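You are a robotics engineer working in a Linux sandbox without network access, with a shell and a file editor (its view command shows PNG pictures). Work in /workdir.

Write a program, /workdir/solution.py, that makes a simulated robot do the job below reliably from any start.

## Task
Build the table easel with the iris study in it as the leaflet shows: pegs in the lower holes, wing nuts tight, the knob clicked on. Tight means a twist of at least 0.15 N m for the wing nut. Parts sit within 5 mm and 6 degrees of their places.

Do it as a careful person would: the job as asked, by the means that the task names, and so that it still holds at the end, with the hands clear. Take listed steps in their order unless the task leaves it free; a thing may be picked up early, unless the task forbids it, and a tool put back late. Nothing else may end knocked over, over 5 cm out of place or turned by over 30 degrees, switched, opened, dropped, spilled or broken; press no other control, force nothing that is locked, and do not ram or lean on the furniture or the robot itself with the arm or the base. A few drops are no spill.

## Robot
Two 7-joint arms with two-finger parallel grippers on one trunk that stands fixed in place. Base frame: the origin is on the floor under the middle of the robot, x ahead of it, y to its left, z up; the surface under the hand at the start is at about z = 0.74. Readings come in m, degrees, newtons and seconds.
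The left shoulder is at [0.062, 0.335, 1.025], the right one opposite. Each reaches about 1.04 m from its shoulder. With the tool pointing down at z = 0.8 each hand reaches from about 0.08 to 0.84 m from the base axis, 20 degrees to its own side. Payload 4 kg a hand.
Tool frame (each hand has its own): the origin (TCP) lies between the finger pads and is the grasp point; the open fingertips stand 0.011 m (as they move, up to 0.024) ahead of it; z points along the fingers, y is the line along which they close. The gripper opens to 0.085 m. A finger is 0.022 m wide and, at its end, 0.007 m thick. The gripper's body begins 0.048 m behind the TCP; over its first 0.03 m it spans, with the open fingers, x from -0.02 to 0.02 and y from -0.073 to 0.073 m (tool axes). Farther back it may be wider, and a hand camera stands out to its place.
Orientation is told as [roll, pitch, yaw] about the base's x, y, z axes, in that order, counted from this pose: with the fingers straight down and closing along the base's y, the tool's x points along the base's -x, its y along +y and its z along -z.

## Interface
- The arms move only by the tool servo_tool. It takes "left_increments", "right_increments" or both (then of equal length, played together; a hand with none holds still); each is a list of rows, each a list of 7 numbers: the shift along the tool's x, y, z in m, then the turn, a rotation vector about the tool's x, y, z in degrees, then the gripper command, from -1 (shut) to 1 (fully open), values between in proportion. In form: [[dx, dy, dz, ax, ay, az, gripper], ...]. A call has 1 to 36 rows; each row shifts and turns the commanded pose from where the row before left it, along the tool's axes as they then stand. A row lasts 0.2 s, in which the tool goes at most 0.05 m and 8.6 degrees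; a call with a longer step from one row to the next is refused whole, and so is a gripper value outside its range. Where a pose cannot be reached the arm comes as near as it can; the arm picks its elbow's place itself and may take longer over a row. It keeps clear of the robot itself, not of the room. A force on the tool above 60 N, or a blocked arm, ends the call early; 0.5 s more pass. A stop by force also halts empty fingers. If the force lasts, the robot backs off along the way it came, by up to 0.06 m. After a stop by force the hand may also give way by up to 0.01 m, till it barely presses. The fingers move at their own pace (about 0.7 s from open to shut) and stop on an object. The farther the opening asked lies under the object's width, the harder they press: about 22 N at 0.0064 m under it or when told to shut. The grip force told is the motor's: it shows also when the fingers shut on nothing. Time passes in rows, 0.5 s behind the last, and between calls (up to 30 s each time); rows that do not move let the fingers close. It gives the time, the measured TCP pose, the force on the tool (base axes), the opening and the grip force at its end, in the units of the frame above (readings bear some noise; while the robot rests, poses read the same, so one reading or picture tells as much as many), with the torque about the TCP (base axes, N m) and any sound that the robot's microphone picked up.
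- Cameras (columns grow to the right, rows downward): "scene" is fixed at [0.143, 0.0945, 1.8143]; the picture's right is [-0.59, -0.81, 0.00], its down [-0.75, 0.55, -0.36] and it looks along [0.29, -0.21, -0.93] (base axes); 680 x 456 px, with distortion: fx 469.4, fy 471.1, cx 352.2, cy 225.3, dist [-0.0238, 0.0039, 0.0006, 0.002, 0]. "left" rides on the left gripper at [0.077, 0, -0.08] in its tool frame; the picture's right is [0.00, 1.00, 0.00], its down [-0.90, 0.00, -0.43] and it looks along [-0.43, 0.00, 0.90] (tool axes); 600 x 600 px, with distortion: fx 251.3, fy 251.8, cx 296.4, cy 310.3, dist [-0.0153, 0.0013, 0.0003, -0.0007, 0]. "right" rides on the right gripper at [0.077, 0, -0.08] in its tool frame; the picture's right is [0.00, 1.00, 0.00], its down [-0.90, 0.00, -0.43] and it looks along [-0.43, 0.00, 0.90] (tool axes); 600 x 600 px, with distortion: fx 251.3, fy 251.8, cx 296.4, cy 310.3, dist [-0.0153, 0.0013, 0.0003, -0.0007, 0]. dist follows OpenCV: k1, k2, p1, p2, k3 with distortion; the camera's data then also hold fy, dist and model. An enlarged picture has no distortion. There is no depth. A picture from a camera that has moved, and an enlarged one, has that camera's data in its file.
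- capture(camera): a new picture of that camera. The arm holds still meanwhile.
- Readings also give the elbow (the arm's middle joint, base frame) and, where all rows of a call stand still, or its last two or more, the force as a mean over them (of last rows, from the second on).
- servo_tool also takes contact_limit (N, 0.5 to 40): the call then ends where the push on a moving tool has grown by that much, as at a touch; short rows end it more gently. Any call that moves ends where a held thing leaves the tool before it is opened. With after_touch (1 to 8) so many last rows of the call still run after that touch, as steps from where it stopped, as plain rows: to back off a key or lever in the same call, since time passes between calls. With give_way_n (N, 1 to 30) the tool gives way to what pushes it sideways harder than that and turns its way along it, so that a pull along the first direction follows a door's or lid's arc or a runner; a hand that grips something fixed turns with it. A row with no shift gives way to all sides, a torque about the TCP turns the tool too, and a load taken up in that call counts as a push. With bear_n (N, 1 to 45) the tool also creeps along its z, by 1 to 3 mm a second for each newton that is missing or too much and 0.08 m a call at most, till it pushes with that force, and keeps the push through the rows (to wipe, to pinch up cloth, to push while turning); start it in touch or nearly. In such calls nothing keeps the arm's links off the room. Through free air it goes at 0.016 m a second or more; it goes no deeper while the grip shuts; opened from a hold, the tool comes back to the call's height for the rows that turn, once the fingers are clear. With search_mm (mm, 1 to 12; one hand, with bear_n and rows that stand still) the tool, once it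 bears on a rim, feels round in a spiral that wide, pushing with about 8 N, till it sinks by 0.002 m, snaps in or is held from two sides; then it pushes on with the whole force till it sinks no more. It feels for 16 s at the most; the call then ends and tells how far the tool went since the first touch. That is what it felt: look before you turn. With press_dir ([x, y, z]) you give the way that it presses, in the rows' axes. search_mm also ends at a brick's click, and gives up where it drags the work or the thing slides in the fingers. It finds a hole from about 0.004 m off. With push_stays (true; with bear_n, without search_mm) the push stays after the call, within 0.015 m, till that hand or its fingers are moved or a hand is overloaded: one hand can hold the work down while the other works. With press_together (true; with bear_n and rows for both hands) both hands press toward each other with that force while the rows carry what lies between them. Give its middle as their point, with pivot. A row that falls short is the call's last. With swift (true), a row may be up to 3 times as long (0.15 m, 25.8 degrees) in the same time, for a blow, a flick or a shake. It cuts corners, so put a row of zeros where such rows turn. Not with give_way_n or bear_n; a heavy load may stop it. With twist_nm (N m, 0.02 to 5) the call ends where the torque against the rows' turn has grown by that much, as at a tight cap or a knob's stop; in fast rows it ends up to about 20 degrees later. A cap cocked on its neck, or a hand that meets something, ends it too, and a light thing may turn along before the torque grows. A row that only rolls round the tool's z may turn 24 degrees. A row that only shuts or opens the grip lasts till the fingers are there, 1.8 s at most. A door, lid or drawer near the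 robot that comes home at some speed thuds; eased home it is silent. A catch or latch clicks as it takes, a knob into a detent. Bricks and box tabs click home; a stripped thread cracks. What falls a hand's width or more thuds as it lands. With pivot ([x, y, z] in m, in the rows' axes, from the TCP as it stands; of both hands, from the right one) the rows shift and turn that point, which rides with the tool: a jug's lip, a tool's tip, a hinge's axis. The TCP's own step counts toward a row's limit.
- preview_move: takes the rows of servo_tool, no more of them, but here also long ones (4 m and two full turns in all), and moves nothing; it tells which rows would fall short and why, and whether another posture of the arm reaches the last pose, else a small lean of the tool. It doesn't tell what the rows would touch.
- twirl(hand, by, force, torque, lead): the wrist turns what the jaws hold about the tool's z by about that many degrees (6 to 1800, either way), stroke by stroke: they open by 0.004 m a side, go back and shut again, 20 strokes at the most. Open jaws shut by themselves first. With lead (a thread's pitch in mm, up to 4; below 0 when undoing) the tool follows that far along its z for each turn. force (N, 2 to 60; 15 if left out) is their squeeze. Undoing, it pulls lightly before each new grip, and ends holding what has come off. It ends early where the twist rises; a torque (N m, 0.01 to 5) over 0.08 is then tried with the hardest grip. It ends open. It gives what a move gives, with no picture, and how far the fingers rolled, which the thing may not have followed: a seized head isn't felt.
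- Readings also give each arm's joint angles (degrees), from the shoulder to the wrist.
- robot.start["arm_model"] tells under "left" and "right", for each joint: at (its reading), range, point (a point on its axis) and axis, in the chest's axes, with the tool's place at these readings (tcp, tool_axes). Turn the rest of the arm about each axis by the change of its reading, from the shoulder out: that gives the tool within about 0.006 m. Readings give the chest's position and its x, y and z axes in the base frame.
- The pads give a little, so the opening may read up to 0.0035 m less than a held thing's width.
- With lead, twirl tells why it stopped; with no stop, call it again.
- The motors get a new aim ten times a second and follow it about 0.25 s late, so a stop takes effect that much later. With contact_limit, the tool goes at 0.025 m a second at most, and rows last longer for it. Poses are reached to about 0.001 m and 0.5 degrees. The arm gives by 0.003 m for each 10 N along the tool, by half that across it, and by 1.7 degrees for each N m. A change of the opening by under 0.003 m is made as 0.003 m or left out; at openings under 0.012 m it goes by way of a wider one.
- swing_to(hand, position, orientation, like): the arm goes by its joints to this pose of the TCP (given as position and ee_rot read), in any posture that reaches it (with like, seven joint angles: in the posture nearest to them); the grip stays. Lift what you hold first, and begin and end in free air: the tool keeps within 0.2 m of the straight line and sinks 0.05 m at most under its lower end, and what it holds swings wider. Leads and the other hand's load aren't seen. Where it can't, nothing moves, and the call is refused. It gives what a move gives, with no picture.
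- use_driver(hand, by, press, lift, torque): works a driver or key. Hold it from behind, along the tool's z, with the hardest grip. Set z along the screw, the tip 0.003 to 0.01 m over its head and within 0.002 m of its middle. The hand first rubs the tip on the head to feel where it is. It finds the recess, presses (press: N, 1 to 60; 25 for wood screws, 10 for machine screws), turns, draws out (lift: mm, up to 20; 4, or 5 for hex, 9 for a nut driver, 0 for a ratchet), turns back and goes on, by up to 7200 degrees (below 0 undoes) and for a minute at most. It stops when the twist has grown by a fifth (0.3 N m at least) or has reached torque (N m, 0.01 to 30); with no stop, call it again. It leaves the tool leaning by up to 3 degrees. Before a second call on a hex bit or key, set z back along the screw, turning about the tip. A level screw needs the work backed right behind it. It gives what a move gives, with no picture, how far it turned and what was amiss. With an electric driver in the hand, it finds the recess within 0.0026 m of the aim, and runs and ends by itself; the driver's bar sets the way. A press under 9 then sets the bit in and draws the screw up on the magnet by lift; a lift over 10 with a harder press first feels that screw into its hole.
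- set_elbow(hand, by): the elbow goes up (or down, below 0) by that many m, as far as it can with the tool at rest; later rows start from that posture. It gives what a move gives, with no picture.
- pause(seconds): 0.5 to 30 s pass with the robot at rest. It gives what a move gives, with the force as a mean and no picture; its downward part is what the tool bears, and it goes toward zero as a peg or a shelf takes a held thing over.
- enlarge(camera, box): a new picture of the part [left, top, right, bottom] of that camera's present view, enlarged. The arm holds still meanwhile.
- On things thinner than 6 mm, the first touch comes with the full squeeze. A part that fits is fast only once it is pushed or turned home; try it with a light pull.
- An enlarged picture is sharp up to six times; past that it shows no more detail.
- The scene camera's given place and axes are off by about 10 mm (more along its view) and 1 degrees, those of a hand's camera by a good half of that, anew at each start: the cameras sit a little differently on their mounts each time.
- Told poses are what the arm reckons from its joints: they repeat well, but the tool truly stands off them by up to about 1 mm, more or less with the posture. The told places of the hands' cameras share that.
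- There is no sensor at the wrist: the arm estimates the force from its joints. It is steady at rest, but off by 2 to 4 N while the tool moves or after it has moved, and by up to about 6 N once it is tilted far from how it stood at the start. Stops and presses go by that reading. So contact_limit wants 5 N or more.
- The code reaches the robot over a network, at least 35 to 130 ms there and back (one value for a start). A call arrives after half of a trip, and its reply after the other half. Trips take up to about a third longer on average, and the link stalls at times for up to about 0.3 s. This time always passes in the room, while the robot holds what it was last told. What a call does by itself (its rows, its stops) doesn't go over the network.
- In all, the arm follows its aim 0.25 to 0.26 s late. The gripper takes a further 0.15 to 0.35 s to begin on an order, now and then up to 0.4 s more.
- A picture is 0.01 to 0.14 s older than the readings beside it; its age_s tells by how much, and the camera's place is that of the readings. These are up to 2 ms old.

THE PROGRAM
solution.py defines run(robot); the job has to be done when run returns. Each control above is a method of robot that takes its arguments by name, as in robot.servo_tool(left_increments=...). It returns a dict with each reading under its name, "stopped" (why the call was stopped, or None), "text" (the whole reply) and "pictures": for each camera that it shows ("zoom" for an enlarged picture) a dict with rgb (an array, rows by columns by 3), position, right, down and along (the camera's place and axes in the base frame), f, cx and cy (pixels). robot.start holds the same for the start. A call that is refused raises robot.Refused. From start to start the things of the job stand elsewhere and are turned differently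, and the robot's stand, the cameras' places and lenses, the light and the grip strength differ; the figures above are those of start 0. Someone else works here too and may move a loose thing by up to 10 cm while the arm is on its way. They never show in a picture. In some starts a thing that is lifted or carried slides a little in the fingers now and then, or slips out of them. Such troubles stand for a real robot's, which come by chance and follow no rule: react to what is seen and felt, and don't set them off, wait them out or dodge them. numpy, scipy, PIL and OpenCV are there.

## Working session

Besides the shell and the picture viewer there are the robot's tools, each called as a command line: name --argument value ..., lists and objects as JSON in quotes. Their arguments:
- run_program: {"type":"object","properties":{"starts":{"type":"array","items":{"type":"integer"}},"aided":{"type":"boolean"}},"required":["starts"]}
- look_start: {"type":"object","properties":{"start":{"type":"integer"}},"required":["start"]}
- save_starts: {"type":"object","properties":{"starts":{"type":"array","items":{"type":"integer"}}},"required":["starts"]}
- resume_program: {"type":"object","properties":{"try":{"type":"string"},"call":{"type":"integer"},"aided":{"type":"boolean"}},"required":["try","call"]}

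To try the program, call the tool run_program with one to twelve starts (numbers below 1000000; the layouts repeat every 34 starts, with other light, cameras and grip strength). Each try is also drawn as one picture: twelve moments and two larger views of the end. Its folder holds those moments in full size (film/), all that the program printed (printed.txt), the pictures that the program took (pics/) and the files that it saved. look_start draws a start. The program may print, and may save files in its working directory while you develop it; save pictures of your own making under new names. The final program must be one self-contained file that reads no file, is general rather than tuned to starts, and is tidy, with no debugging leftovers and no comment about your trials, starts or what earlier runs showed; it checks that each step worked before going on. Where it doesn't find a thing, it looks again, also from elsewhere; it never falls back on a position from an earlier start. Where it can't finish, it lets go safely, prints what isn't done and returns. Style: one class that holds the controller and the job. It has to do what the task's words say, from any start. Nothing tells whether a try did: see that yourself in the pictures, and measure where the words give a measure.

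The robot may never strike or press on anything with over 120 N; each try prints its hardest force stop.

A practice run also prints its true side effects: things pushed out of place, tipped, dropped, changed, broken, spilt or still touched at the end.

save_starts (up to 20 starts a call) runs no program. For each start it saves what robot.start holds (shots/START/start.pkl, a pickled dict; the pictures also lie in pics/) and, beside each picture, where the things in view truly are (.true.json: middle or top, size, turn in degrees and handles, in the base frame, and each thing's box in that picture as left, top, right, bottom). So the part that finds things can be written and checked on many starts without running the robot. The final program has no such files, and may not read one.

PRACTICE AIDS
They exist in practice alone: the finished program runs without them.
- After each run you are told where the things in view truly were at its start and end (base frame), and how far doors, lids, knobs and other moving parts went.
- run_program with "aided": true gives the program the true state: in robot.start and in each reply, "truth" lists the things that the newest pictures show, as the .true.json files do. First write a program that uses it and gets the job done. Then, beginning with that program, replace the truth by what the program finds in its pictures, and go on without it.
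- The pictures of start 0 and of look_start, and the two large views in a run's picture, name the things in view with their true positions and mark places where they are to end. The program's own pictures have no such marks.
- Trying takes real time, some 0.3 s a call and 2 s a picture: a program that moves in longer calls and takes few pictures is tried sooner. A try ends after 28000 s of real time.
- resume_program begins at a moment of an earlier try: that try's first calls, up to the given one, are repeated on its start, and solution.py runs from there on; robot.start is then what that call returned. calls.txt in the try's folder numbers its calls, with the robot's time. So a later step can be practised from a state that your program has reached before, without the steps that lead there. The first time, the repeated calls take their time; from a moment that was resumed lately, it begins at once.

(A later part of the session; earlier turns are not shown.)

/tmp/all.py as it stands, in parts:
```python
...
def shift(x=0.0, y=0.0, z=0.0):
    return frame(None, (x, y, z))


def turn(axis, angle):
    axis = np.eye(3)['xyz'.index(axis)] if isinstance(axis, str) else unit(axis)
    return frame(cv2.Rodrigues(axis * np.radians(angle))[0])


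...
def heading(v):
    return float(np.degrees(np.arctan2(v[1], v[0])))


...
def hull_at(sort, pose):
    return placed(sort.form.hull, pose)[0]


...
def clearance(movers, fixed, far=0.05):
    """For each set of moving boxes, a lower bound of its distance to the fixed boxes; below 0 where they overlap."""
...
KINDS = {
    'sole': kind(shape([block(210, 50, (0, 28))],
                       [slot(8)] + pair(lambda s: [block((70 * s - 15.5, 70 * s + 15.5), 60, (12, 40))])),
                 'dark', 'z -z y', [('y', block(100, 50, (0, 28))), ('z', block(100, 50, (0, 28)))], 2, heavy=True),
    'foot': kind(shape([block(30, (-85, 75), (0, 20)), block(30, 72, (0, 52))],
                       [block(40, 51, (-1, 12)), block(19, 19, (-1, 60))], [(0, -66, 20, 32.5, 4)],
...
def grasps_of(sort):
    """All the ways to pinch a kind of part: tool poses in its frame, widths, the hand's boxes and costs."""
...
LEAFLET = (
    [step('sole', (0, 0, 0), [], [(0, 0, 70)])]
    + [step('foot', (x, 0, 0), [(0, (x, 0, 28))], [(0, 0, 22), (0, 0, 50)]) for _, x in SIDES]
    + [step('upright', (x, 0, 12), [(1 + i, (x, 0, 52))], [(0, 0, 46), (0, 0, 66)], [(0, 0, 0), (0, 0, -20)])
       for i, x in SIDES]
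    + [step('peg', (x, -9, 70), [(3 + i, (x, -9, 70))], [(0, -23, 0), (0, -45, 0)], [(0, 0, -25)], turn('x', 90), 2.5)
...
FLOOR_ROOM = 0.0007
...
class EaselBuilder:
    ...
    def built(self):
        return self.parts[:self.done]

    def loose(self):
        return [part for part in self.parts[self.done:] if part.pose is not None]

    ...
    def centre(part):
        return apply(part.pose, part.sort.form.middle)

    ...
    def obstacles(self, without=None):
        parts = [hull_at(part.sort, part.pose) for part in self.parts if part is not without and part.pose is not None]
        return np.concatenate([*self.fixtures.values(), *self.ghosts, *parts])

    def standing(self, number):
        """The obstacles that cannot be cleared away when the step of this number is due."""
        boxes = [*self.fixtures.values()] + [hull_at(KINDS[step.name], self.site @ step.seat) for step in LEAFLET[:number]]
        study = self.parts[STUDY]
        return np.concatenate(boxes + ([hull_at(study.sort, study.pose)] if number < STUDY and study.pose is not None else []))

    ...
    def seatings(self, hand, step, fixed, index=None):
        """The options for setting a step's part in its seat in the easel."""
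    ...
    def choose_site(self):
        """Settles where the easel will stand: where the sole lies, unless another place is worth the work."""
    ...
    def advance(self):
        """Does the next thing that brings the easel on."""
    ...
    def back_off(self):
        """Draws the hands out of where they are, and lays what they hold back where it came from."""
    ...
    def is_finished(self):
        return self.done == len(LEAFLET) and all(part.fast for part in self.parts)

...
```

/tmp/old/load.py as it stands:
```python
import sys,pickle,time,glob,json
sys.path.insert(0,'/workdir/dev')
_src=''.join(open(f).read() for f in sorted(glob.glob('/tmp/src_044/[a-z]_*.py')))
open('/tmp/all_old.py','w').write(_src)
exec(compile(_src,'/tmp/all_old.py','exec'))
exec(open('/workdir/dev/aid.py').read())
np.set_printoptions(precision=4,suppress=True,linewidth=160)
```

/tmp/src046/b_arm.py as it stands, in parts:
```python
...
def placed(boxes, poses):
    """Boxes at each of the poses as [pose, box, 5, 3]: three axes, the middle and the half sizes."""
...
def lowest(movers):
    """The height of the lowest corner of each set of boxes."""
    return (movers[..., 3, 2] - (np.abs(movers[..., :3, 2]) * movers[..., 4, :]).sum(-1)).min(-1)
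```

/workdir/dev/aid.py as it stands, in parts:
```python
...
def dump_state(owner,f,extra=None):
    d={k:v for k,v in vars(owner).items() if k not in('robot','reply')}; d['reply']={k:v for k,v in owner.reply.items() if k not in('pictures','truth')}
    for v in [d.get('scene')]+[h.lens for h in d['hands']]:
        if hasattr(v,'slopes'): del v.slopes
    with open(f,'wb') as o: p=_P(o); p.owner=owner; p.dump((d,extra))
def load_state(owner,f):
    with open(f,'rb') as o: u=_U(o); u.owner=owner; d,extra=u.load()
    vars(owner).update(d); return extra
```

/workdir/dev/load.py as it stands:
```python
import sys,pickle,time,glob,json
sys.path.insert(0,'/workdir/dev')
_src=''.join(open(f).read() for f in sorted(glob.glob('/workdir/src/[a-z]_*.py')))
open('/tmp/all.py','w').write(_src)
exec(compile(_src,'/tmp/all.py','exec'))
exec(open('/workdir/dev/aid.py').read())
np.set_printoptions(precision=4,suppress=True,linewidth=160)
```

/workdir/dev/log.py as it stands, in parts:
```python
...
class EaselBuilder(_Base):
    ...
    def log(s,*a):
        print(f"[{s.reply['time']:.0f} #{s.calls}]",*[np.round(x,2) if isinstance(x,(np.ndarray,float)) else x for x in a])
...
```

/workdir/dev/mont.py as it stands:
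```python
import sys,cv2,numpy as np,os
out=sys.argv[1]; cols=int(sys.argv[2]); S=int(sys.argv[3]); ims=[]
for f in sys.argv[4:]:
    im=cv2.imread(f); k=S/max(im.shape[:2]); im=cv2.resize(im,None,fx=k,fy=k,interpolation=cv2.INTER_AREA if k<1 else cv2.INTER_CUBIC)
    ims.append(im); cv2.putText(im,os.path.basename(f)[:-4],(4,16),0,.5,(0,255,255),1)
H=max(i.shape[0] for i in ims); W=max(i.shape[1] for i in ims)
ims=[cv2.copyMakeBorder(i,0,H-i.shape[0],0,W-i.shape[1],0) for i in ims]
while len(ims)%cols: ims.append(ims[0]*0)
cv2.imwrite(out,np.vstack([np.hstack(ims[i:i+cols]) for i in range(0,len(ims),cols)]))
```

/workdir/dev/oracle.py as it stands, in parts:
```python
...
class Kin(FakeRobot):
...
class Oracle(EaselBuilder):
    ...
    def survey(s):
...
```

```bash
cd /workdir; cat dev/oracle.py; cat src/n_move.py; sed -n 175,201p src/d_parts.py
```

```text
exec(open('/workdir/dev/load.py').read())
import traceback
class Kin(FakeRobot):
    def __init__(s,n):
        super().__init__(n); s.r={k:v for k,v in s.start.items() if k!='pictures'}; s.r['text']=''; s.r['stopped']=None
        s.arm={h:make_arm(s.start['arm_model'][h],np.array(s.start['chest position'])) for h in('left','right')}
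        s.T={h:pose_from_reading(s.r[h+'_position'],s.r[h+'_ee_rot']) for h in s.arm}; s.width=0; s.rolled=0; s.t=0; s.swings=0; s.short=0; s.calls=0
    def out(s,h):
        s.r[h+'_position']=s.T[h][:3,3].tolist(); s.r[h+'_ee_rot']=angles_of(s.T[h]); s.r['time']=s.t; s.calls+=1; return dict(s.r)
    def servo_tool(s,**a):
        h='left' if 'left_increments' in a else 'right'; rows=a[h+'_increments']; P=[]; assert 0<len(rows)<=36
        for r in rows:
            assert np.linalg.norm(r[:3])<=.05 and np.linalg.norm(r[3:6])<=(24 if not any(r[:5]) else 8.6) and abs(r[6])<=1,r
            s.T[h]=s.T[h]@nudge([*r[:3],*np.radians(r[3:6])]); P.append(s.T[h]); s.t+=max(.2,np.linalg.norm(r[:3])/.025*('contact_limit' in a))
        s.t+=.7
        if not any(any(r[:5]) for r in rows): p=[np.array(s.r[h+'_joint angles'])+np.eye(7)[6]*s.arm[h].signs[6]*sum(r[5] for r in rows)]
        else: p=track(s.arm[h],np.array(s.r[h+'_joint angles']),P)
        if p is None:
            s.short+=1; print('      !! short',h,tdesc(P[-1]),np.round(s.r[h+'_joint angles']),[f.name for f in traceback.extract_stack()[-7:-3]])
            Q=postures(s.arm[h],P[-1][None])[0]; c=np.abs(np.nan_to_num(Q,nan=999)-s.r[h+'_joint angles']).max(1); q=Q[c.argmin()] if c.min()<500 else np.array(s.r[h+'_joint angles'])
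        else: q=p[-1]
        s.r[h+'_joint angles']=q.tolist(); o=(rows[-1][6]+1)/2*.085
        s.r[h+'_opening']=max(o,s.width if h==s.wh else 0)
        if abs(o-.017)<1e-6 and rows[0][5]>0: s.rolled+=sum(r[5] for r in rows)
        s.r[h+'_gripper_force']=max(0,(s.rolled-2000)/10)
        s.r['text']='heard: snap' if o==0 and not s.width else ''
        return s.out(h)
    wh=None
    def swing_to(s,hand,position,orientation,like):
        s.T[hand]=pose_from_reading(position,orientation); s.r[hand+'_joint angles']=like; s.t+=5; s.swings+=1; return s.out(hand)
class Oracle(EaselBuilder):
    verbose=True
    def survey(s):
        T=true_parts(s.n)
        s.fixtures['unseen'] = placed(block((250, 1500), 3000, (0, 940))[None], np.eye(4))[0]
        for h in s.hands: h.rest=s.resting_place(h)
        s.scene.blockers=[(CHEST[None],np.eye(4),0.)]+[b for h in s.hands for b in as_blockers(s.arm_boxes(h),-.008)]
        ok=s.read_room(s.scene)
        for h in s.hands: s.park(h)
        del s.fixtures['unseen']
        for p in s.parts:
            i=next((i for i,t in enumerate(T) if t.name==p.name),None)
            if i is None: print('NO TRUTH',p.name); raise SystemExit
            p.pose=T.pop(i).pose; p.last=None
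        s.fixtures['rack']=placed(RACK[None],s.parts[13].pose)[0]
    def picture(s,hand,points=None,margin=12): s.robot.t+=.2; return Record(tool=s.tool(hand) if hand else None,hand=hand)
    def look_over(s,h,p): return True
    def glance(s): pass
    def check_hold(s,h,around=None): return Record()
    def refit(s,*a): return Record(count=100,share=1)
    def measure(s,m,*a): s.meas+=1
    def is_seated(s,v): return True
    def see_from_above(s,h,p): return .202
    def review(s): s.unsure=None
    meas=0
    def pick(s,m):
        s.log.append(f"{m.part.name}{'' if m.step else '>'}:{m.hand.name[0]}{m.cost:.1f}")
        if s.verbose: print(f'   t={s.robot.t:.0f}',m.part.name,m.hand.name,'seat' if m.step else 'stage',round(m.cost,2),tdesc(m.part.pose@m.tool),'|',tdesc(m.goal@m.tool),'cpu',round(time.time()-s.t0,1))
        s.robot.width=0; s.m=m; super().pick(m)
    def shove(s,m):
        s.log.append(f"{m.part.name}~:{m.hand.name[0]}{m.cost:.1f}")
        if s.verbose: print('   shove',m.part.name,m.hand.name,m.cost,tdesc(m.way[1]),tdesc(m.way[2]),'cpu',round(time.time()-s.t0,1))
        super().shove(m); m.part.pose=m.goal; m.part.last=None; s.ghosts=[]
    def set_jaws(s,h,o):
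        if s.other(h).load is not None: return super().set_jaws(h,o)
        s.robot.wh=h.name; s.robot.width=s.m.width if o==0 and sys._getframe(1).f_code.co_name=='pick' else 0
        super().set_jaws(h,o)
    def tighten(s,n): s.robot.rolled=0; super().tighten(n); s.robot.rolled=0
    def peek(s,m):
        k=np.linalg.eigvalsh(s.insight(m,m.hand.aim)); n=s.meas; super().peek(m); s.log[-1]+='*'*(s.meas-n)
        if s.verbose: print('        insight',k.round(1).ravel(),'peeks',s.meas-n)
    def post_watch(s,m):
        dump_state(s,f'/tmp/mast{s.n}.pkl',m) if 0 else None
        t=time.time(); w=super().post_watch(m); p=apply(s.site,m.step.mates[0][1])
        if w: e=(w.aim@w.camera)[:3,3]-p; s.log.append(f'W{abs(unit(e)@m.hand.aim[:3,1]):.2f}/{np.linalg.norm(e):.2f}/{time.time()-t:.1f}s')
        else: s.log.append('NOWATCH')
        return w
    def peg_pusher(s,p,dip,ar):
        r=super().peg_pusher(p,dip,ar)
        if r and s.done>6: s.log.append(f'P{dip}')
        return r
    def disbelieve(s,p):
        if os.environ.get('DUMP'): dump_state(s,'/tmp/st.pkl')
        raise SystemExit(print('==',s.n,'NO WAY',p.name,s.centre(p),' '.join(s.log)))
    def rehearse(s,b):
        r=super().rehearse(b)
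        if s.verbose: print('      site',s.site[:2,3],round(heading(s.site[:3,0])),round(r[0],1),'budget',round(b,1))
        return r
if __name__=='__main__':
    for n in map(int,sys.argv[1].split(',')):
        s=Oracle(Kin(n)); s.n=n; s.t0=time.time(); s.log=[]; s.verbose=len(sys.argv)>2
        try: s.build(); s.finish()
        except SystemExit: continue
        print(f'== {n} site {s.site[:2,3].round(2)} {heading(s.site[:3,0]):.0f} t={s.robot.t:.0f} calls={s.robot.calls} swings={s.robot.swings} short={s.robot.short} cpu={time.time()-s.t0:.0f}',' '.join(s.log),flush=True)

    # ------------------------------------------------------------ moving the arms

    def call(self, control, **arguments):
        try:
            reply = getattr(self.robot, control)(**arguments)
        except self.robot.Refused as refusal:
            raise Trouble(f'{control} was refused: {refusal}')
        if 'left_position' in reply:
            self.reply = reply
        self.clicked |= bool(re.search('heard:.*(snap|click)', reply['text']))
        return reply

    def reading(self, hand, name):
        return np.array(self.reply[f'{hand.name}_{name}'], float)

    def tool(self, hand):
        return pose_from_reading(self.reading(hand, 'position'), self.reading(hand, 'ee_rot'))

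    def joints(self, hand):
        return self.reading(hand, 'joint angles')

    def other(self, hand):
        return self.hands[hand is self.hands[0]]

    def follow(self, hand, poses, **options):
        """Leads the tool through the poses, a row for each; tells why it stopped early, if it did."""
        rows, way = [], [hand.aim]
        for pose in poses:
            for station in straight(way[-1], pose, 0.049, 8.5):
                change = inverse(way[-1]) @ station
                step, spin = change[:3, 3].round(4), np.degrees(rotation_vector(change[:3, :3])).round(2)
                rows.append([*step.tolist(), *spin.tolist(), 2 * hand.opening / WIDE_OPEN - 1])
                way.append(way[-1] @ nudge([*step, *np.radians(spin)]))
        stopped = None
        for first in range(0, len(rows), 36):
            reply = self.call('servo_tool', **{f'{hand.name}_increments': rows[first:first + 36]}, **options)
            stopped = reply['stopped']
            if not stopped and 'out of reach' in reply['text'] and apart(self.tool(hand), way[first:first + 37][-1])[0] > 0.01:
                stopped = OUT_OF_REACH
            if stopped:
                break
        tool, hand.aim = self.tool(hand), way[-1]
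        if stopped:
            fine = [between(a, b, share) for a, b in zip(way, way[1:]) for share in np.linspace(0, 1, 21)]
            hand.aim = min(fine, key=lambda pose: np.abs(pose - tool).sum())
        distance, angle = apart(hand.aim, tool)
        length = sum(np.linalg.norm(row[:3]) + np.linalg.norm(row[3:6]) * MM for row in rows)
        hand.doubt += 0.01 + (length / 0.15) ** 2 + bool(stopped)
        if (distance > 0.003 or angle > 2) and np.linalg.norm(self.reading(hand, 'force')) < 5:
            hand.aim, hand.doubt = tool, 1.0
        elif not options and not stopped and length > 0.0025 and distance < 0.003:
            hand.doubt /= 1 + hand.doubt
            hand.aim = between(hand.aim, tool, hand.doubt)
        self.feel_load(hand)
        return stopped

    def feel_load(self, hand):
        """Makes sure that the fingers still hold what they took."""
        part, opening = hand.load, self.reading(hand, 'opening')
        if part is None:
            return
        part.pose = self.tool(hand) @ hand.hold
        if opening < hand.width - 0.004:
            if opening > 0.001:
                opening = self.call('pause', seconds=1.0)[f'{hand.name}_opening']
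            if opening > 0.001:
                hand.width = float(opening)
                raise Trouble(f'the {part.name} has tipped in the fingers')
            hand.load = None
            self.lose(part)
            raise Trouble(f'the {part.name} slipped out of the fingers')

    def go(self, hand, pose, pace=0.04, **options):
        return self.follow(hand, straight(hand.aim, pose, pace), **options)

    def push(self, hand, pose):
        """Moves gently toward a pose till something is firmly in the way; tells how far short the tool stays."""
        left = np.inf
        for _ in range(5):
            stopped = self.go(hand, pose, 0.005, contact_limit=TOUCH)
            before, left = left, apart(self.tool(hand), pose)[0]
            if not stopped or left < 0.0025 or before - left < 0.001:
                break
        return left

    def twist(self, hand, rows, **options):
        """Rolls the tool about its z and works the jaws; each row is an angle and an opening. Tells how far it got."""
        increments = [[0, 0, 0, 0, 0, float(angle), 2 * opening / WIDE_OPEN - 1] for angle, opening in rows]
        stopped = self.call('servo_tool', **{f'{hand.name}_increments': increments}, **options)['stopped']
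        angle = sum(angle for angle, _ in rows)
        if stopped:
            angle = (heading((inverse(hand.aim) @ self.tool(hand))[:3, 0]) + 90) % 360 - 90
        hand.aim, hand.opening = self.tool(hand) if stopped else hand.aim @ turn('z', angle), rows[-1][1]
        return angle, stopped

    def set_jaws(self, hand, opening):
        hand.opening = float(np.clip(opening, 0, WIDE_OPEN))
        self.follow(hand, [hand.aim])

    def swing(self, hand, pose, joints, splits=3):
        """Goes by the joints; a way that bows far from the straight line, or is refused, is split in halves."""
        start = self.joints(hand)
        way = forward(hand.arm, np.linspace(start, joints, 13))[0][:, :3, 3]
        line = np.linspace(way[0], way[-1], 40)
        bow = np.linalg.norm(way[:, None] - line, axis=2).min(1).max()
        reply = None
        if not splits or bow < 0.1 and way[:, 2].min() > line[:, 2].min() - 0.03:
            try:
                reply = self.call('swing_to', hand=hand.name, position=pose[:3, 3].tolist(), orientation=angles_of(pose),
                                  like=joints.tolist())
            except Trouble:
                if splits < 2:
                    raise
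        if reply is None:
            middle = (start + joints) / 2
            self.swing(hand, forward(hand.arm, middle)[0], middle, splits - 1)
            self.swing(hand, pose, joints, splits - 1)
            return
        hand.aim, hand.doubt = self.tool(hand), 3.0
        self.feel_load(hand)
        if reply['stopped']:
            raise Trouble(f"the {hand.name} arm was stopped: {reply['stopped']}")

    def arm_boxes(self, hand, joints=None):
        joints = self.joints(hand) if joints is None else joints
        return np.concatenate([placed(hand_boxes(hand.opening), forward(hand.arm, joints)[0])[0],
                               link_boxes(hand.arm, joints)[0]])

    def is_free(self, hand, stations, fixed, room=0.02):
        """Whether the arm and its load keep clear on the way from posture to posture."""
        path = np.concatenate([np.linspace(a, b, 2 * len(by_joints(hand.arm, a, b)) + 1)
                               for a, b in zip(stations, stations[1:])])
        tools = forward(hand.arm, path)[0]
        links = link_boxes(hand.arm, path)
        movers = placed(hand_boxes(hand.opening if hand.load is None else hand.width), tools)
        gap = clearance(links[:, 1:], fixed, 0.03)
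        if hand.load is not None:
            load = placed(hand.load.sort.form.hull, tools @ hand.hold)
            gap = np.minimum(gap, [clearance(a[None], b, 0.03)[0] for a, b in zip(load, links)])
            movers = np.concatenate([movers, load], 1)
        gap = np.min([gap, clearance(movers, fixed, 0.03), lowest(movers) - self.height], 0)
        gone = np.cumsum(np.append(0, np.abs(np.diff(movers[:, :, 3], axis=0)).max((1, 2))))
        ends = np.minimum(gap[[0, -1]], room / 2) - 0.002
        needed = np.minimum(room, np.minimum(ends[0] + 4 * room * gone, ends[1] + 4 * room * (gone[-1] - gone)))
        return bool((gap >= needed).all())

    def raised(self, hand, joints, by):
        """A posture near this one with the tool higher, and drawn in where the arm is too short."""
        start = forward(hand.arm, joints)[0]
        end = moved(start, by * UP)
        wrist = end[:3, 3] - end[:3, 2] * hand.arm.lengths[2] - hand.arm.shoulder
        spare = np.sqrt(max(0.71 ** 2 - wrist[2] ** 2, 0)) - np.hypot(*wrist[:2])
        path = track(hand.arm, joints, straight(start, moved(end, min(spare, 0) * unit(wrist * (1, 1, 0)))))
        return joints if path is None else path[-1]

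    def detours(self, hand, start, end):
        """Postures to go by, the shortest ways first."""
        yield []
        rises = (0, 0.06, 0.13, 0.21, 0.3)
        before, after = ([self.raised(hand, joints, by) if by else joints for by in rises] for joints in (start, end))
        for i, k in sorted(itertools.product(range(5), repeat=2), key=sum)[1:]:
            yield [before[i]] * (i > 0) + [after[k]] * (k > 0)
        for _ in range(120):
            a, b = before[self.random.integers(5)], after[self.random.integers(5)]
            middle = a + (b - a) * self.random.uniform(0, 1, 7) + self.random.normal(0, 20, 7)
            middle[1] -= self.random.uniform(0, 25)
            yield [a, np.clip(middle, hand.arm.range[:, 0] + 12, hand.arm.range[:, 1] - 12), b]

    def travel(self, hand, pose, joints):
        """Takes the tool through free air to a pose, in about this posture; where the arm strays, plans anew from there."""
        fixed = np.concatenate([self.obstacles(hand.load), self.arm_boxes(self.other(hand))])
        for attempt in range(4):
            start = self.joints(hand)
            ways = (vias for room in (0.02, 0.008) for vias in self.detours(hand, start, joints)
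                    if self.is_free(hand, [start, *vias, joints], fixed, room))
            vias = next(ways, None)
            if vias is None:
                break
            queue, now = [], start
            for number, (a, b) in enumerate(zip([start, *vias], [*vias, joints])):
                tools = list(forward(hand.arm, by_joints(hand.arm, a, b))[0])
                tools[-1] = pose if number == len(vias) else tools[-1]
                path = None if attempt else track(hand.arm, now, tools)
                if path is not None and np.abs(path[-1] - b).max() < 35 and path[:, 5].min() * path[:, 5].max() > 0:
                    queue, now = queue + tools + tools[-1:], path[-1]
                    continue
                if not self.run_through(hand, queue, OUT_OF_REACH) or not self.is_free(hand, [self.joints(hand), b], fixed, 0.008):
                    queue = []
                    break
                self.swing(hand, tools[-1], b)
                queue, now = [], self.joints(hand)
            self.run_through(hand, queue, OUT_OF_REACH)
            distance, angle = apart(self.tool(hand), pose)
            if distance < 0.005 and angle < 3 and (attempt > 1 or np.abs(self.joints(hand) - joints).max() < 50):
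                return
        raise Trouble(f'the {hand.name} arm finds no free way')

    def run_through(self, hand, poses, excuse=None):
        """Leads the tool through the poses; any stop but the one excused is a trouble. Tells whether it got through."""
        stopped = self.follow(hand, poses) if poses else None
        if stopped and stopped != excuse:
            raise Trouble(f'the {hand.name} arm was stopped: {stopped}')
        return not stopped

SIDES = ((0, -70), (1, 70))
LEAFLET = (
    [step('sole', (0, 0, 0), [], [(0, 0, 70)])]
    + [step('foot', (x, 0, 0), [(0, (x, 0, 28))], [(0, 0, 22), (0, 0, 50)]) for _, x in SIDES]
    + [step('upright', (x, 0, 12), [(1 + i, (x, 0, 52))], [(0, 0, 46), (0, 0, 66)], [(0, 0, 0), (0, 0, -20)])
       for i, x in SIDES]
    + [step('peg', (x, -9, 70), [(3 + i, (x, -9, 70))], [(0, -23, 0), (0, -45, 0)], [(0, 0, -25)], turn('x', 90), 2.5)
       for i, x in SIDES]
    + [step('trough', (0, -66, 20), [(1 + i, (x, -66, 33)) for i, x in SIDES], [(0, 0, 19), (0, -15, 45)]),
       step('ledge', (0, 0, 77), [(3 + i, (x, 0, 190)) for i, x in SIDES], [(0, 0, 142), (0, 0, 162)]),
       step('rail', (0, 0, 190), [(3 + i, (x, 0, 213)) for i, x in SIDES], [(0, 0, 29), (0, 0, 49)])]
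    + [step('nut', (x, 0, 207.8), [(3 + i, (x, 0, 213))], [(0, 0, 12), (0, 0, 35)], slack=2.6) for i, x in SIDES]
    + [step('mast', (0, 0, 8), [(9, (0, 0, 202))], [(0, 0, 200), (0, 0, 220)], [(0, 0, 0), (0, 0, -20)]),
       step('study', (0, -21.2, 82), [(8, (0, -21.2, 93))], [(0, 0, 17), (0, -40, 35)]),
       step('clamp', (0, 0, 224), [(12, (0, 0, 256))], [(0, 0, 47), (0, 0, 67)], slack=2.6),
       step('knob', (0, 0, 256), [(12, (0, 0, 265))], [(0, 0, 15), (0, 0, 35)])])
LEDGE, RAIL, STUDY = 8, 9, 13
PEGS = slice(5, 7)
PEG_CHECKS = (11, 12, 16)

# How far a part may be off its seat: along x, y and z in mm, and about them in degrees.
PLAY = {'sole': (1.5, 1.5, 0.8, 0.15, 0.15, 0.6), 'foot': (0.35, 0.35, 0.05, 0, 0, 0.5),
        'upright': (0.5, 0.5, 0.1, 0.4, 0.4, 1.5), 'peg': (1, 1, 1, 0, 0, 0), 'trough': (0.7, 0.7, 0.2, 0, 0, 0.4),
        'ledge': (1, 1, 0.5, 0.7, 0.4, 0.5), 'rail': (1.5, 1.5, 0.2, 0.3, 0.2, 0.6), 'nut': (1, 1, 0.5, 0, 0, 5),
        'mast': (0.5, 0.5, 0.1, 0.3, 0.3, 2), 'study': (3, 0.6, 0.5, 1, 0.3, 0.6), 'clamp': (1.5, 1.5, 1, 2, 1, 1.5),
        'knob': (1.5, 1.5, 1, 0, 0, 0)}
```

```bash
cd /workdir; cat > dev/tumble.py <<'E'
_n=__name__; __name__='x'
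exec(open('/workdir/dev/oracle.py').read())
import copy,io,contextlib
class Done(BaseException): pass
def tumble(n,names,verbose):
    s=Oracle(Kin(n)); s.n=n; s.t0=time.time(); s.log=[]; s.verbose=False; s.survey(); s.choose_site(); seen=set(); rng=np.random.default_rng(n)
    while not s.is_finished() and set(names)-seen:
        name=LEAFLET[s.done].name if s.done<16 else ''
        if name in names and name not in seen and all(p.fast for p in s.built()):
            seen.add(name); dump_state(s,f'/tmp/tum{n}.pkl'); rob=copy.deepcopy(s.robot)
            for k,rest in list(enumerate(KINDS[name].rests))[1:]:
                t=Oracle.__new__(Oracle); load_state(t,f'/tmp/tum{n}.pkl'); t.robot=copy.deepcopy(rob); t.log=[]; t.verbose=verbose; t0=time.time()
                p=[p for p in t.loose() if p.name==name]
                for extra in p[1:]: extra.pose=None; extra.last=None
                p=p[0]; c=t.centre(p)
                for _ in range(200):
                    pose=shift(*(c[:2]+rng.normal(0,.015,2)),.74)@turn('z',rng.uniform(0,360) if p.sort.small or name=='clamp' else heading(p.pose[:3,np.ptp(p.sort.form.bounds,axis=1).argmax()])+rng.normal(0,15))
                    pose=pose@turn('z',-heading(rest[:3,np.ptp(p.sort.form.bounds,axis=1).argmax()]))@rest
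                    if clearance(hull_at(p.sort,pose)[None],t.obstacles(p))[0]>.002: break
                p.pose=pose; d=t.done; res='FAIL'
                for i in range(8):
                    try:
                        with contextlib.redirect_stdout(sys.stdout if verbose else io.StringIO()): t.advance()
                    except SystemExit: res='NOWAY'; break
                    except Trouble as e:
                        t.log.append(f'[{e}]')
                        try: t.back_off()
                        except Trouble: pass
                    if t.done>d: res='ok'; break
                print(n,name,rest[2,:3].round(1),res,' '.join(t.log),'cpu %.0f'%(time.time()-t0),flush=True)
        s.advance()
for n in map(int,sys.argv[1].split(',')): tumble(n,sys.argv[2].split(','),len(sys.argv)>3)
E
(python3 dev/tumble.py 22 foot,peg,trough,ledge,rail,nut,mast,clamp,knob > /tmp/c1.txt 2>&1 & python3 dev/tumble.py 5 foot,peg,trough,ledge,rail,nut,mast,clamp,knob > /tmp/c2.txt 2>&1; wait); cat /tmp/c1.txt /tmp/c2.txt | cut -c1-200
```

```text
Still running in the background as job /tmp/bash_jobs.1000/991f8db86fee (pid 12958).
```

```bash
cd /workdir; cat /tmp/c1.txt /tmp/c2.txt | cut -c1-170; grep -A8 "upright slipped" runs/045_start19/printed.txt | cut -c1-150; grep -A4 "study slipped" runs/044_start8/printed.txt | cut -c1-150; python3 dev/mont.py /tmp/m.jpg 2 800 runs/045_start19/film/11* runs/044_start8/film/11* >/dev/null
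```

```text
22 foot [1. 0. 0.] ok foot:r1.7 cpu 0
22 foot [-1.  0.  0.] ok foot>:r2.1 foot:r1.3 cpu 1
22 foot [ 0.  0. -1.] NOWAY foot~:r-1.0 foot~:r-2.4 foot~:r-2.5 foot~:l-3.0 foot~:l-2.9 cpu 195
22 peg [ 0.  0. -1.] NOWAY peg~:r-2.4 peg~:r-4.6 peg~:r-4.9 peg~:r-4.9 peg~:r-4.9 cpu 176
22 trough [ 0.  0. -1.] NOWAY  cpu 7
22 trough [0. 1. 0.] NOWAY trough~:l-5.0 trough~:l-4.9 trough~:l-4.8 trough~:r-4.7 trough~:l-4.8 cpu 108
22 ledge [ 0.  0. -1.] NOWAY ledge~:r-4.8 ledge~:r-4.9 ledge~:r-4.7 ledge~:r-4.8 ledge~:r-4.7 cpu 198
22 ledge [0. 1. 0.] ok mast>:r2.2 ledge>:r4.8 ledge:l4.2* cpu 9
22 ledge [ 0. -1.  0.] ok ledge:r5.3** cpu 1
22 rail [0. 1. 0.] ok rail:l5.3* cpu 1
22 nut [0. 0. 1.] ok nut~:l-1.5 nut:l0.7* cpu 7
22 nut [ 0.   0.9 -0.5] ok nut~:l-0.2 nut>:r5.8 nut>:r4.4 nut:l0.7* cpu 8
22 mast [0. 1. 0.] NOWAY mast~:l-1.4 mast~:l-0.9 mast~:l-1.1 mast~:l-0.9 mast~:l-1.1 cpu 66
22 clamp [ 0.  0. -1.] ok clamp>:l4.3 clamp:l2.4* cpu 4
22 clamp [0. 1. 0.] ok clamp:l2.5 cpu 2
22 clamp [ 0. -1.  0.] ok clamp:r2.2* cpu 2
22 clamp [1. 0. 0.] ok clamp>:l3.5 clamp:l2.9* cpu 4
22 clamp [-1.  0.  0.] ok clamp:l1.9* cpu 2
22 knob [ 0.  0. -1.] NOWAY knob~:r-4.8 knob~:r-5.2 knob~:l-5.2 knob~:r-5.0 knob~:l-5.2 cpu 107
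22 knob [0. 1. 0.] ok knob>:r1.2 knob:l1.1 cpu 1
5 foot [1. 0. 0.] ok foot:r2.7 cpu 2
5 foot [-1.  0.  0.] ok foot:r1.6 cpu 2
5 foot [ 0.  0. -1.] NOWAY foot~:r-1.4 foot~:l-1.6 foot~:l-1.4 foot~:l-1.6 foot~:l-1.4 cpu 112
5 peg [ 0.  0. -1.] NOWAY peg~:r-1.9 peg~:r-2.7 peg~:r-4.2 peg~:l-4.6 peg~:l-4.9 cpu 95
5 trough [ 0.  0. -1.] NOWAY  cpu 7
5 trough [0. 1. 0.] NOWAY trough~:l-5.2 trough~:r-5.2 trough~:l-5.2 trough~:l-5.2 trough~:l-5.2 cpu 106
5 ledge [ 0.  0. -1.] NOWAY ledge~:r-3.0 ledge~:r-3.7 ledge~:r-3.7 ledge~:r-3.6 ledge~:r-3.4 cpu 265
5 ledge [0. 1. 0.] ok ledge>:r6.5 ledge:l4.4* cpu 3
5 ledge [ 0. -1.  0.] ok ledge:r4.3* cpu 1
5 rail [0. 1. 0.] ok rail:r1.6* cpu 1
5 nut [0. 0. 1.] ok nut:r1.5* cpu 0
5 nut [ 0.   0.9 -0.5] ok nut>:r6.3 nut>:l2.4 nut:r0.8* cpu 2
5 mast [0. 1. 0.] NOWAY mast~:r-0.0 mast~:r0.1 mast~:l-0.0 mast~:l-0.0 mast~:r-0.1 cpu 74
5 clamp [ 0.  0. -1.] ok clamp>:l7.2 clamp:l6.2* cpu 4
5 clamp [0. 1. 0.] ok clamp>:l5.7 clamp:l6.5 cpu 4
5 clamp [ 0. -1.  0.] ok clamp:l8.3* cpu 1
5 clamp [1. 0. 0.] ok clamp>:l3.1 clamp:r1.4* cpu 3
5 clamp [-1.  0.  0.] ok clamp:r1.6* cpu 1
5 knob [ 0.  0. -1.] NOWAY knob~:l-4.5 knob~:l-5.2 knob~:l-5.2 knob~:l-5.2 knob~:l-5.2 cpu 178
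5 knob [0. 1. 0.] ok knob>:r1.3 knob:l1.9 cpu 3
With 4 parts in place: the upright slipped out of the fingers.
[276 #162]   detect right 0.72 [] cpu 0.12
[283 #164]   detect scene 0.72 [] cpu 1.01
[290 #167]     swing 2 right [ 33.  62.  58.  39. -48.  74. -91.] -> [ 16.  50.   0.  53.   6.  58. -18.] 
[295 #169]   detect right 0.72 [] cpu 1.32
[295 #169]   detect right 0.66 [] cpu 1.42
[295 #169]     swing 2 right [ 16.  50.   1.  53.   5.  58. -18.] -> [  38.   16.  100.   93.  -15.   90. -128.] 
[304 #171]   detect scene 0.66 [] cpu 1.2
[304 #172]   detect scene 0.66 [] cpu 1.56
With 13 parts in place: the study slipped out of the fingers.
[1592 #869]   detect left 0.72 [] cpu 1.94
[1601 #871]   detect scene 0.72 [] cpu 2.23
[1618 #878]   detect right 0.72 [] cpu 2.13
[1618 #878]   detect left 0.66 [] cpu 2.7
```

View /tmp/m.jpg

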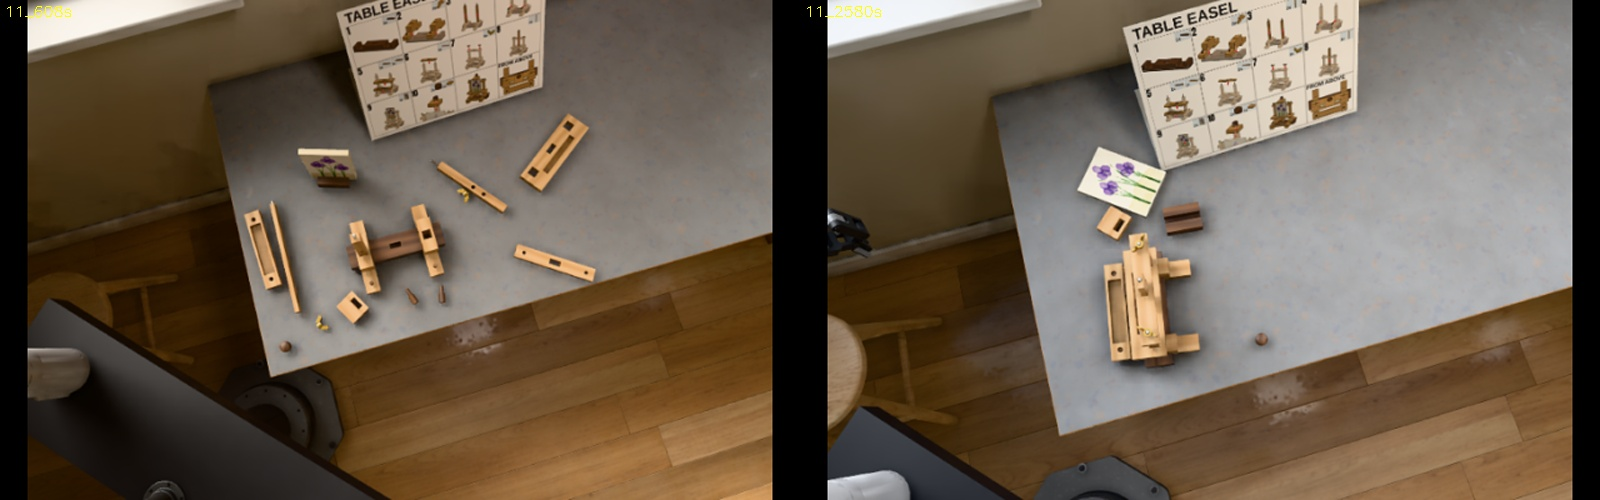

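```bash
cd /workdir; cat > /tmp/t.py <<'E'
__name__='x'
exec(open('/workdir/dev/oracle.py').read())
s=Oracle(Kin(5)); s.n=5; s.t0=time.time(); s.log=[]; s.verbose=False; s.survey(); s.choose_site()
for name,num,k in (('mast',12,1),('knob',15,1),('peg',5,1)):
    sort=KINDS[name]; g=grasps_of(sort); p=s.parts[num]; c=s.centre(p); fixed=s.standing(0)
    p.pose=shift(.45,-.05,.74)@sort.rests[k]
    picks=s.picks(p,fixed)
    print(name,'grasps',len(g.cost),'widths',np.unique(g.width),'picks',[len(x.index) for x in picks],[np.unique(g.width[x.index]) for x in picks])
    for h in s.hands:
        se=s.seatings(h,LEAFLET[num],s.standing(num)); print('  seat',len(se.index),np.unique(g.width[se.index],return_counts=True),'common',len(set(se.index)&set(picks[0].index)))
    for r in sort.rests:
        t=r@g.tool; ok=(lowest(placed(g.boxes,t))>FLOOR_ROOM)&(t[:,2,2]<-.1)
        print('  rest',r[2,:3],ok.sum(),'with picks',len(set(np.nonzero(ok)[0])&set(picks[0].index)))
E
python3 /tmp/t.py; sed -n 1,205p src/b_arm.py | grep -v "^$" | head -120
```

```text
mast grasps 2228 widths [0.01  0.024] picks [118, 118] [array([0.024]), array([0.024])]
  seat 56 (array([0.01]), array([56])) common 0
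  seat 42 (array([0.01 , 0.024]), array([36,  6])) common 0
  rest [1. 0. 0.] 853 with picks 0
  rest [0. 1. 0.] 118 with picks 118
knob grasps 3648 widths [0.022] picks [173, 174] [array([0.022]), array([0.022])]
  seat 160 (array([0.022]), array([160])) common 0
  seat 280 (array([0.022]), array([280])) common 0
  rest [0. 0. 1.] 48 with picks 0
  rest [ 0.  0. -1.] 192 with picks 173
  rest [0. 1. 0.] 213 with picks 0
peg grasps 1188 widths [0.014] picks [100, 100] [array([0.014]), array([0.014])]
  seat 116 (array([0.014]), array([116])) common 0
  seat 80 (array([0.014]), array([80])) common 0
  rest [0. 1. 0.] 52 with picks 0
  rest [ 0.  0. -1.] 132 with picks 100
# ---------------------------------------------------------------- the arms
def spins(axis, angles):
    """Rotation matrices about y or z, for an array of angles in radians."""
    c, s, zero, one = np.cos(angles), np.sin(angles), np.zeros_like(angles), np.ones_like(angles)
    rows = (c, zero, s, zero, one, zero, -s, zero, c) if axis == 'y' else (c, -s, zero, s, c, zero, zero, zero, one)
    return np.stack(rows, -1).reshape(np.shape(angles) + (3, 3))
def make_arm(model, chest):
    """The arm's measures when it stands straight up, its joints turning about z and y by turns."""
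    back, points, axes = np.eye(4), [], []
    for at, point, axis in zip(model['at'], model['point'], model['axis']):
        points.append(apply(back, point))
        axes.append(back[:3, :3] @ axis)
        back = about(points[-1], turn(axes[-1], -at)) @ back
    tool = back @ frame(np.array(model['tool_axes']).T, model['tcp'])
    tool[:3, :3] = np.round(tool[:3, :3])
    return Record(shoulder=chest + (points[0][0], points[0][1], points[1][2]), range=np.array(model['range'], float),
                  signs=np.sign([a[2 - i % 2] for i, a in enumerate(axes)]), tool=tool[:3, :3],
                  offsets=(points[2][1] - points[0][1], points[4][1] - points[2][1]),
                  lengths=(points[3][2] - points[1][2], points[5][2] - points[3][2], tool[2, 3] - points[5][2]))
def forward(arm, joints):
    """Tool poses, elbows and wrists for an array of joint angles."""
    q = np.radians(np.asarray(joints, float) * arm.signs)
    upper = spins('z', q[..., 0]) @ spins('y', q[..., 1])
    rolled = upper @ spins('z', q[..., 2])
    fore = rolled @ spins('y', q[..., 3])
    hand = fore @ spins('z', q[..., 4]) @ spins('y', q[..., 5]) @ spins('z', q[..., 6])
    elbow = arm.shoulder + upper @ (0, arm.offsets[0], arm.lengths[0])
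    wrist = elbow + rolled[..., 1] * arm.offsets[1] + fore[..., 2] * arm.lengths[1]
    pose = np.zeros(q.shape[:-1] + (4, 4))
    pose[..., :3, :3], pose[..., :3, 3], pose[..., 3, 3] = hand @ arm.tool, wrist + hand[..., 2] * arm.lengths[2], 1
    return pose, elbow, wrist
ARM_ROLLS = np.arange(-120.0, 121.0, 20.0)
def postures(arm, poses, rolls=ARM_ROLLS):
    """Joint angles [pose, posture, joint] for each roll of the upper arm and both ways of the wrist; NaN if none."""
    (a, b), (upper, fore, hand) = arm.offsets, arm.lengths
    to = (poses[:, :3, 3] - poses[:, :3, 2] * hand - arm.shoulder)[:, None]
    q3 = np.radians(rolls * arm.signs[2])[None] + np.zeros((len(poses), 1))
    c3, s3 = np.cos(q3), np.sin(q3)
    with np.errstate(invalid='ignore'):
        rest = (to ** 2).sum(2) - a * a - b * b - upper ** 2 - fore ** 2 - 2 * a * b * c3
        q4 = np.arctan2(a * s3, upper) + arm.signs[3] * np.arccos(rest / (2 * fore * np.hypot(upper, a * s3)))
        x, y = fore * np.sin(q4) * c3 - b * s3, a + fore * np.sin(q4) * s3 + b * c3
        z = upper + fore * np.cos(q4)
        q2 = np.arccos(to[..., 2] / np.hypot(x, z)) - np.arctan2(x, z)
    q1 = np.arctan2(to[..., 1], to[..., 0]) - np.arctan2(y, np.cos(q2) * x + np.sin(q2) * z)
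    base = spins('z', q1) @ spins('y', q2) @ spins('z', q3) @ spins('y', q4)
    m = base.swapaxes(-1, -2) @ (poses[:, None, :3, :3] @ arm.tool.T)
    q5, q7 = np.arctan2(m[..., 1, 2], m[..., 0, 2]), np.arctan2(m[..., 2, 1], -m[..., 2, 0])
    q6 = np.arccos(np.clip(m[..., 2, 2], -1, 1))
    q = np.concatenate([np.stack([q1, q2, q3, q4, q5, q6, q7], -1),
                        np.stack([q1, q2, q3, q4, q5 + np.pi, -q6, q7 + np.pi], -1)], 1)
    return (np.degrees(q) * arm.signs + 180) % 360 - 180
def strain(arm, joints):
    """What a posture costs: little with the elbow up and the joints far from their ends, infinite beyond them."""
    q = np.nan_to_num(joints)
    room = np.minimum(q - arm.range[:, 0], arm.range[:, 1] - q)
    swing, lift = (np.radians(q[..., i] * arm.signs[i]) for i in (0, 1))
    inward = -arm.lengths[0] * np.sin(lift) * np.sin(swing) * np.sign(arm.shoulder[1])
    cost = ((np.maximum(25 - room, 0) / 20) ** 2).sum(-1) + (np.maximum(35 - q[..., 3], 0) / 20) ** 2
    cost += (np.maximum(25 - np.abs(q[..., 5]), 0) / 15) ** 2 + (np.maximum(15 - np.abs(q[..., 1]), 0) / 15) ** 2
    cost += (q[..., 2] / 110) ** 2 + 0.3 * (q[..., 5] < 0) + (np.maximum(inward - 0.22, 0) / 0.1) ** 2
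    cost += (np.maximum(0.08 - arm.lengths[0] * np.cos(lift), 0) / 0.1) ** 2
    usable = np.isfinite(joints).all(-1) & (room > 4).all(-1) & (q[..., 3] > 12) & (np.abs(q[..., 0]) < 130)
    return np.where(usable, cost, np.inf)
def track(arm, joints, poses):
    """The joint angles along the poses when the joints move as little as they can; None where they can't follow."""
    path = []
    for pose in poses:
        for _ in range(8):
            tools = forward(arm, joints + np.vstack([np.zeros(7), 0.01 * np.eye(7)]))[0]
            tools = np.concatenate([tools, pose[None]])
            spin = tools[1:, :3, :3] @ tools[0, :3, :3].T
            change = np.hstack([tools[1:, :3, 3] - tools[0, :3, 3],
                                0.15 * (spin[:, [2, 0, 1], [1, 2, 0]] - spin[:, [1, 2, 0], [2, 0, 1]])])
            if np.linalg.norm(change[7]) < 0.001:
                break
            slope = change[:7].T / 0.01
            joints = joints + slope.T @ np.linalg.solve(slope @ slope.T + 2e-8 * np.eye(6), change[7])
        else:
            return None
        if (joints < arm.range[:, 0] + 2).any() or (joints > arm.range[:, 1] - 2).any():
            return None
        path.append(joints)
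def straight(start, end, pace=0.04, spin=7.5):
    """Poses on the straight way from one pose to another, so many metres and degrees apart at the most."""
    distance, angle = apart(start, end)
    count = int(max(np.ceil(distance / pace - 1e-6), np.ceil(angle / spin - 1e-6), 1))
    return [between(start, end, (i + 1) / count) for i in range(count)]
def by_joints(arm, start, end):
    """Joint angles on the straight way between two postures, so close that the tool takes one row for each."""
    tools = forward(arm, np.linspace(start, end, 41))[0]
    cosines = (np.einsum('nij,nij->n', tools[1:, :3, :3], tools[:-1, :3, :3]) - 1) / 2
    rows = np.maximum(np.linalg.norm(np.diff(tools[:, :3, 3], axis=0), axis=1) / 0.045,
                      np.degrees(np.arccos(np.clip(cosines, -1, 1))) / 8)
    rows = np.cumsum(np.append(0, np.maximum(rows, np.abs(end - start).max() / 40 / 12) + 1e-6))
    shares = np.interp(np.linspace(0, rows[-1], int(rows[-1]) + 2)[1:], rows, np.linspace(0, 1, 41))
    return start + shares[:, None] * (end - start)
# ---------------------------------------------------------------- keeping clear
def fingertip(opening):
    """How far the fingertips stand ahead of the TCP."""
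    return 0.0243 - 0.057 + np.sqrt(0.057 ** 2 - (opening / 2 - 0.005) ** 2)
def hand_boxes(opening, wider=0.0):
    """The hand in its tool frame: the pads, the fingers' backs, knuckles and links, the body, camera and wrist.
    The fingers' boxes also hold them when they are opened so much wider.
    """
    inner, outer = opening / 2 / MM, (opening + wider) / 2 / MM
    tip, root = fingertip(opening) / MM, fingertip(opening + wider) / MM - 38
    finger = [(22, (inner, outer + 7), (root, tip)), (17, (inner + 7, outer + 14), (root, tip - 6)),
              (40, (inner + 1, outer + 34), (root - 20, tip - 38)),
              (40, (min(inner + 1, 20), 71 + outer / 7), (-93, -39))]
    return np.array([block(x, sorted((side * y[0], side * y[1])), z) for x, y, z in finger for side in (-1, 1)]
                    + [block(46, 88, (-104, -45)), block(82, 82, (-255, -98)), block((-59, -30), 40, (-126, -80)),
                       block((60, 105), 40, (-122, -76)), block((35, 70), 18, (-132, -98)),
                       block((30, 83), 96, (-177, -133)), block(110, 110, (-365, -255))])
def placed(boxes, poses):
    """Boxes at each of the poses as [pose, box, 5, 3]: three axes, the middle and the half sizes."""
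    poses = np.reshape(poses, (-1, 4, 4))
    out = np.empty((len(poses), boxes.shape[-3], 5, 3))
    out[:, :, :3] = poses[:, None, :3, :3].swapaxes(-1, -2)
```

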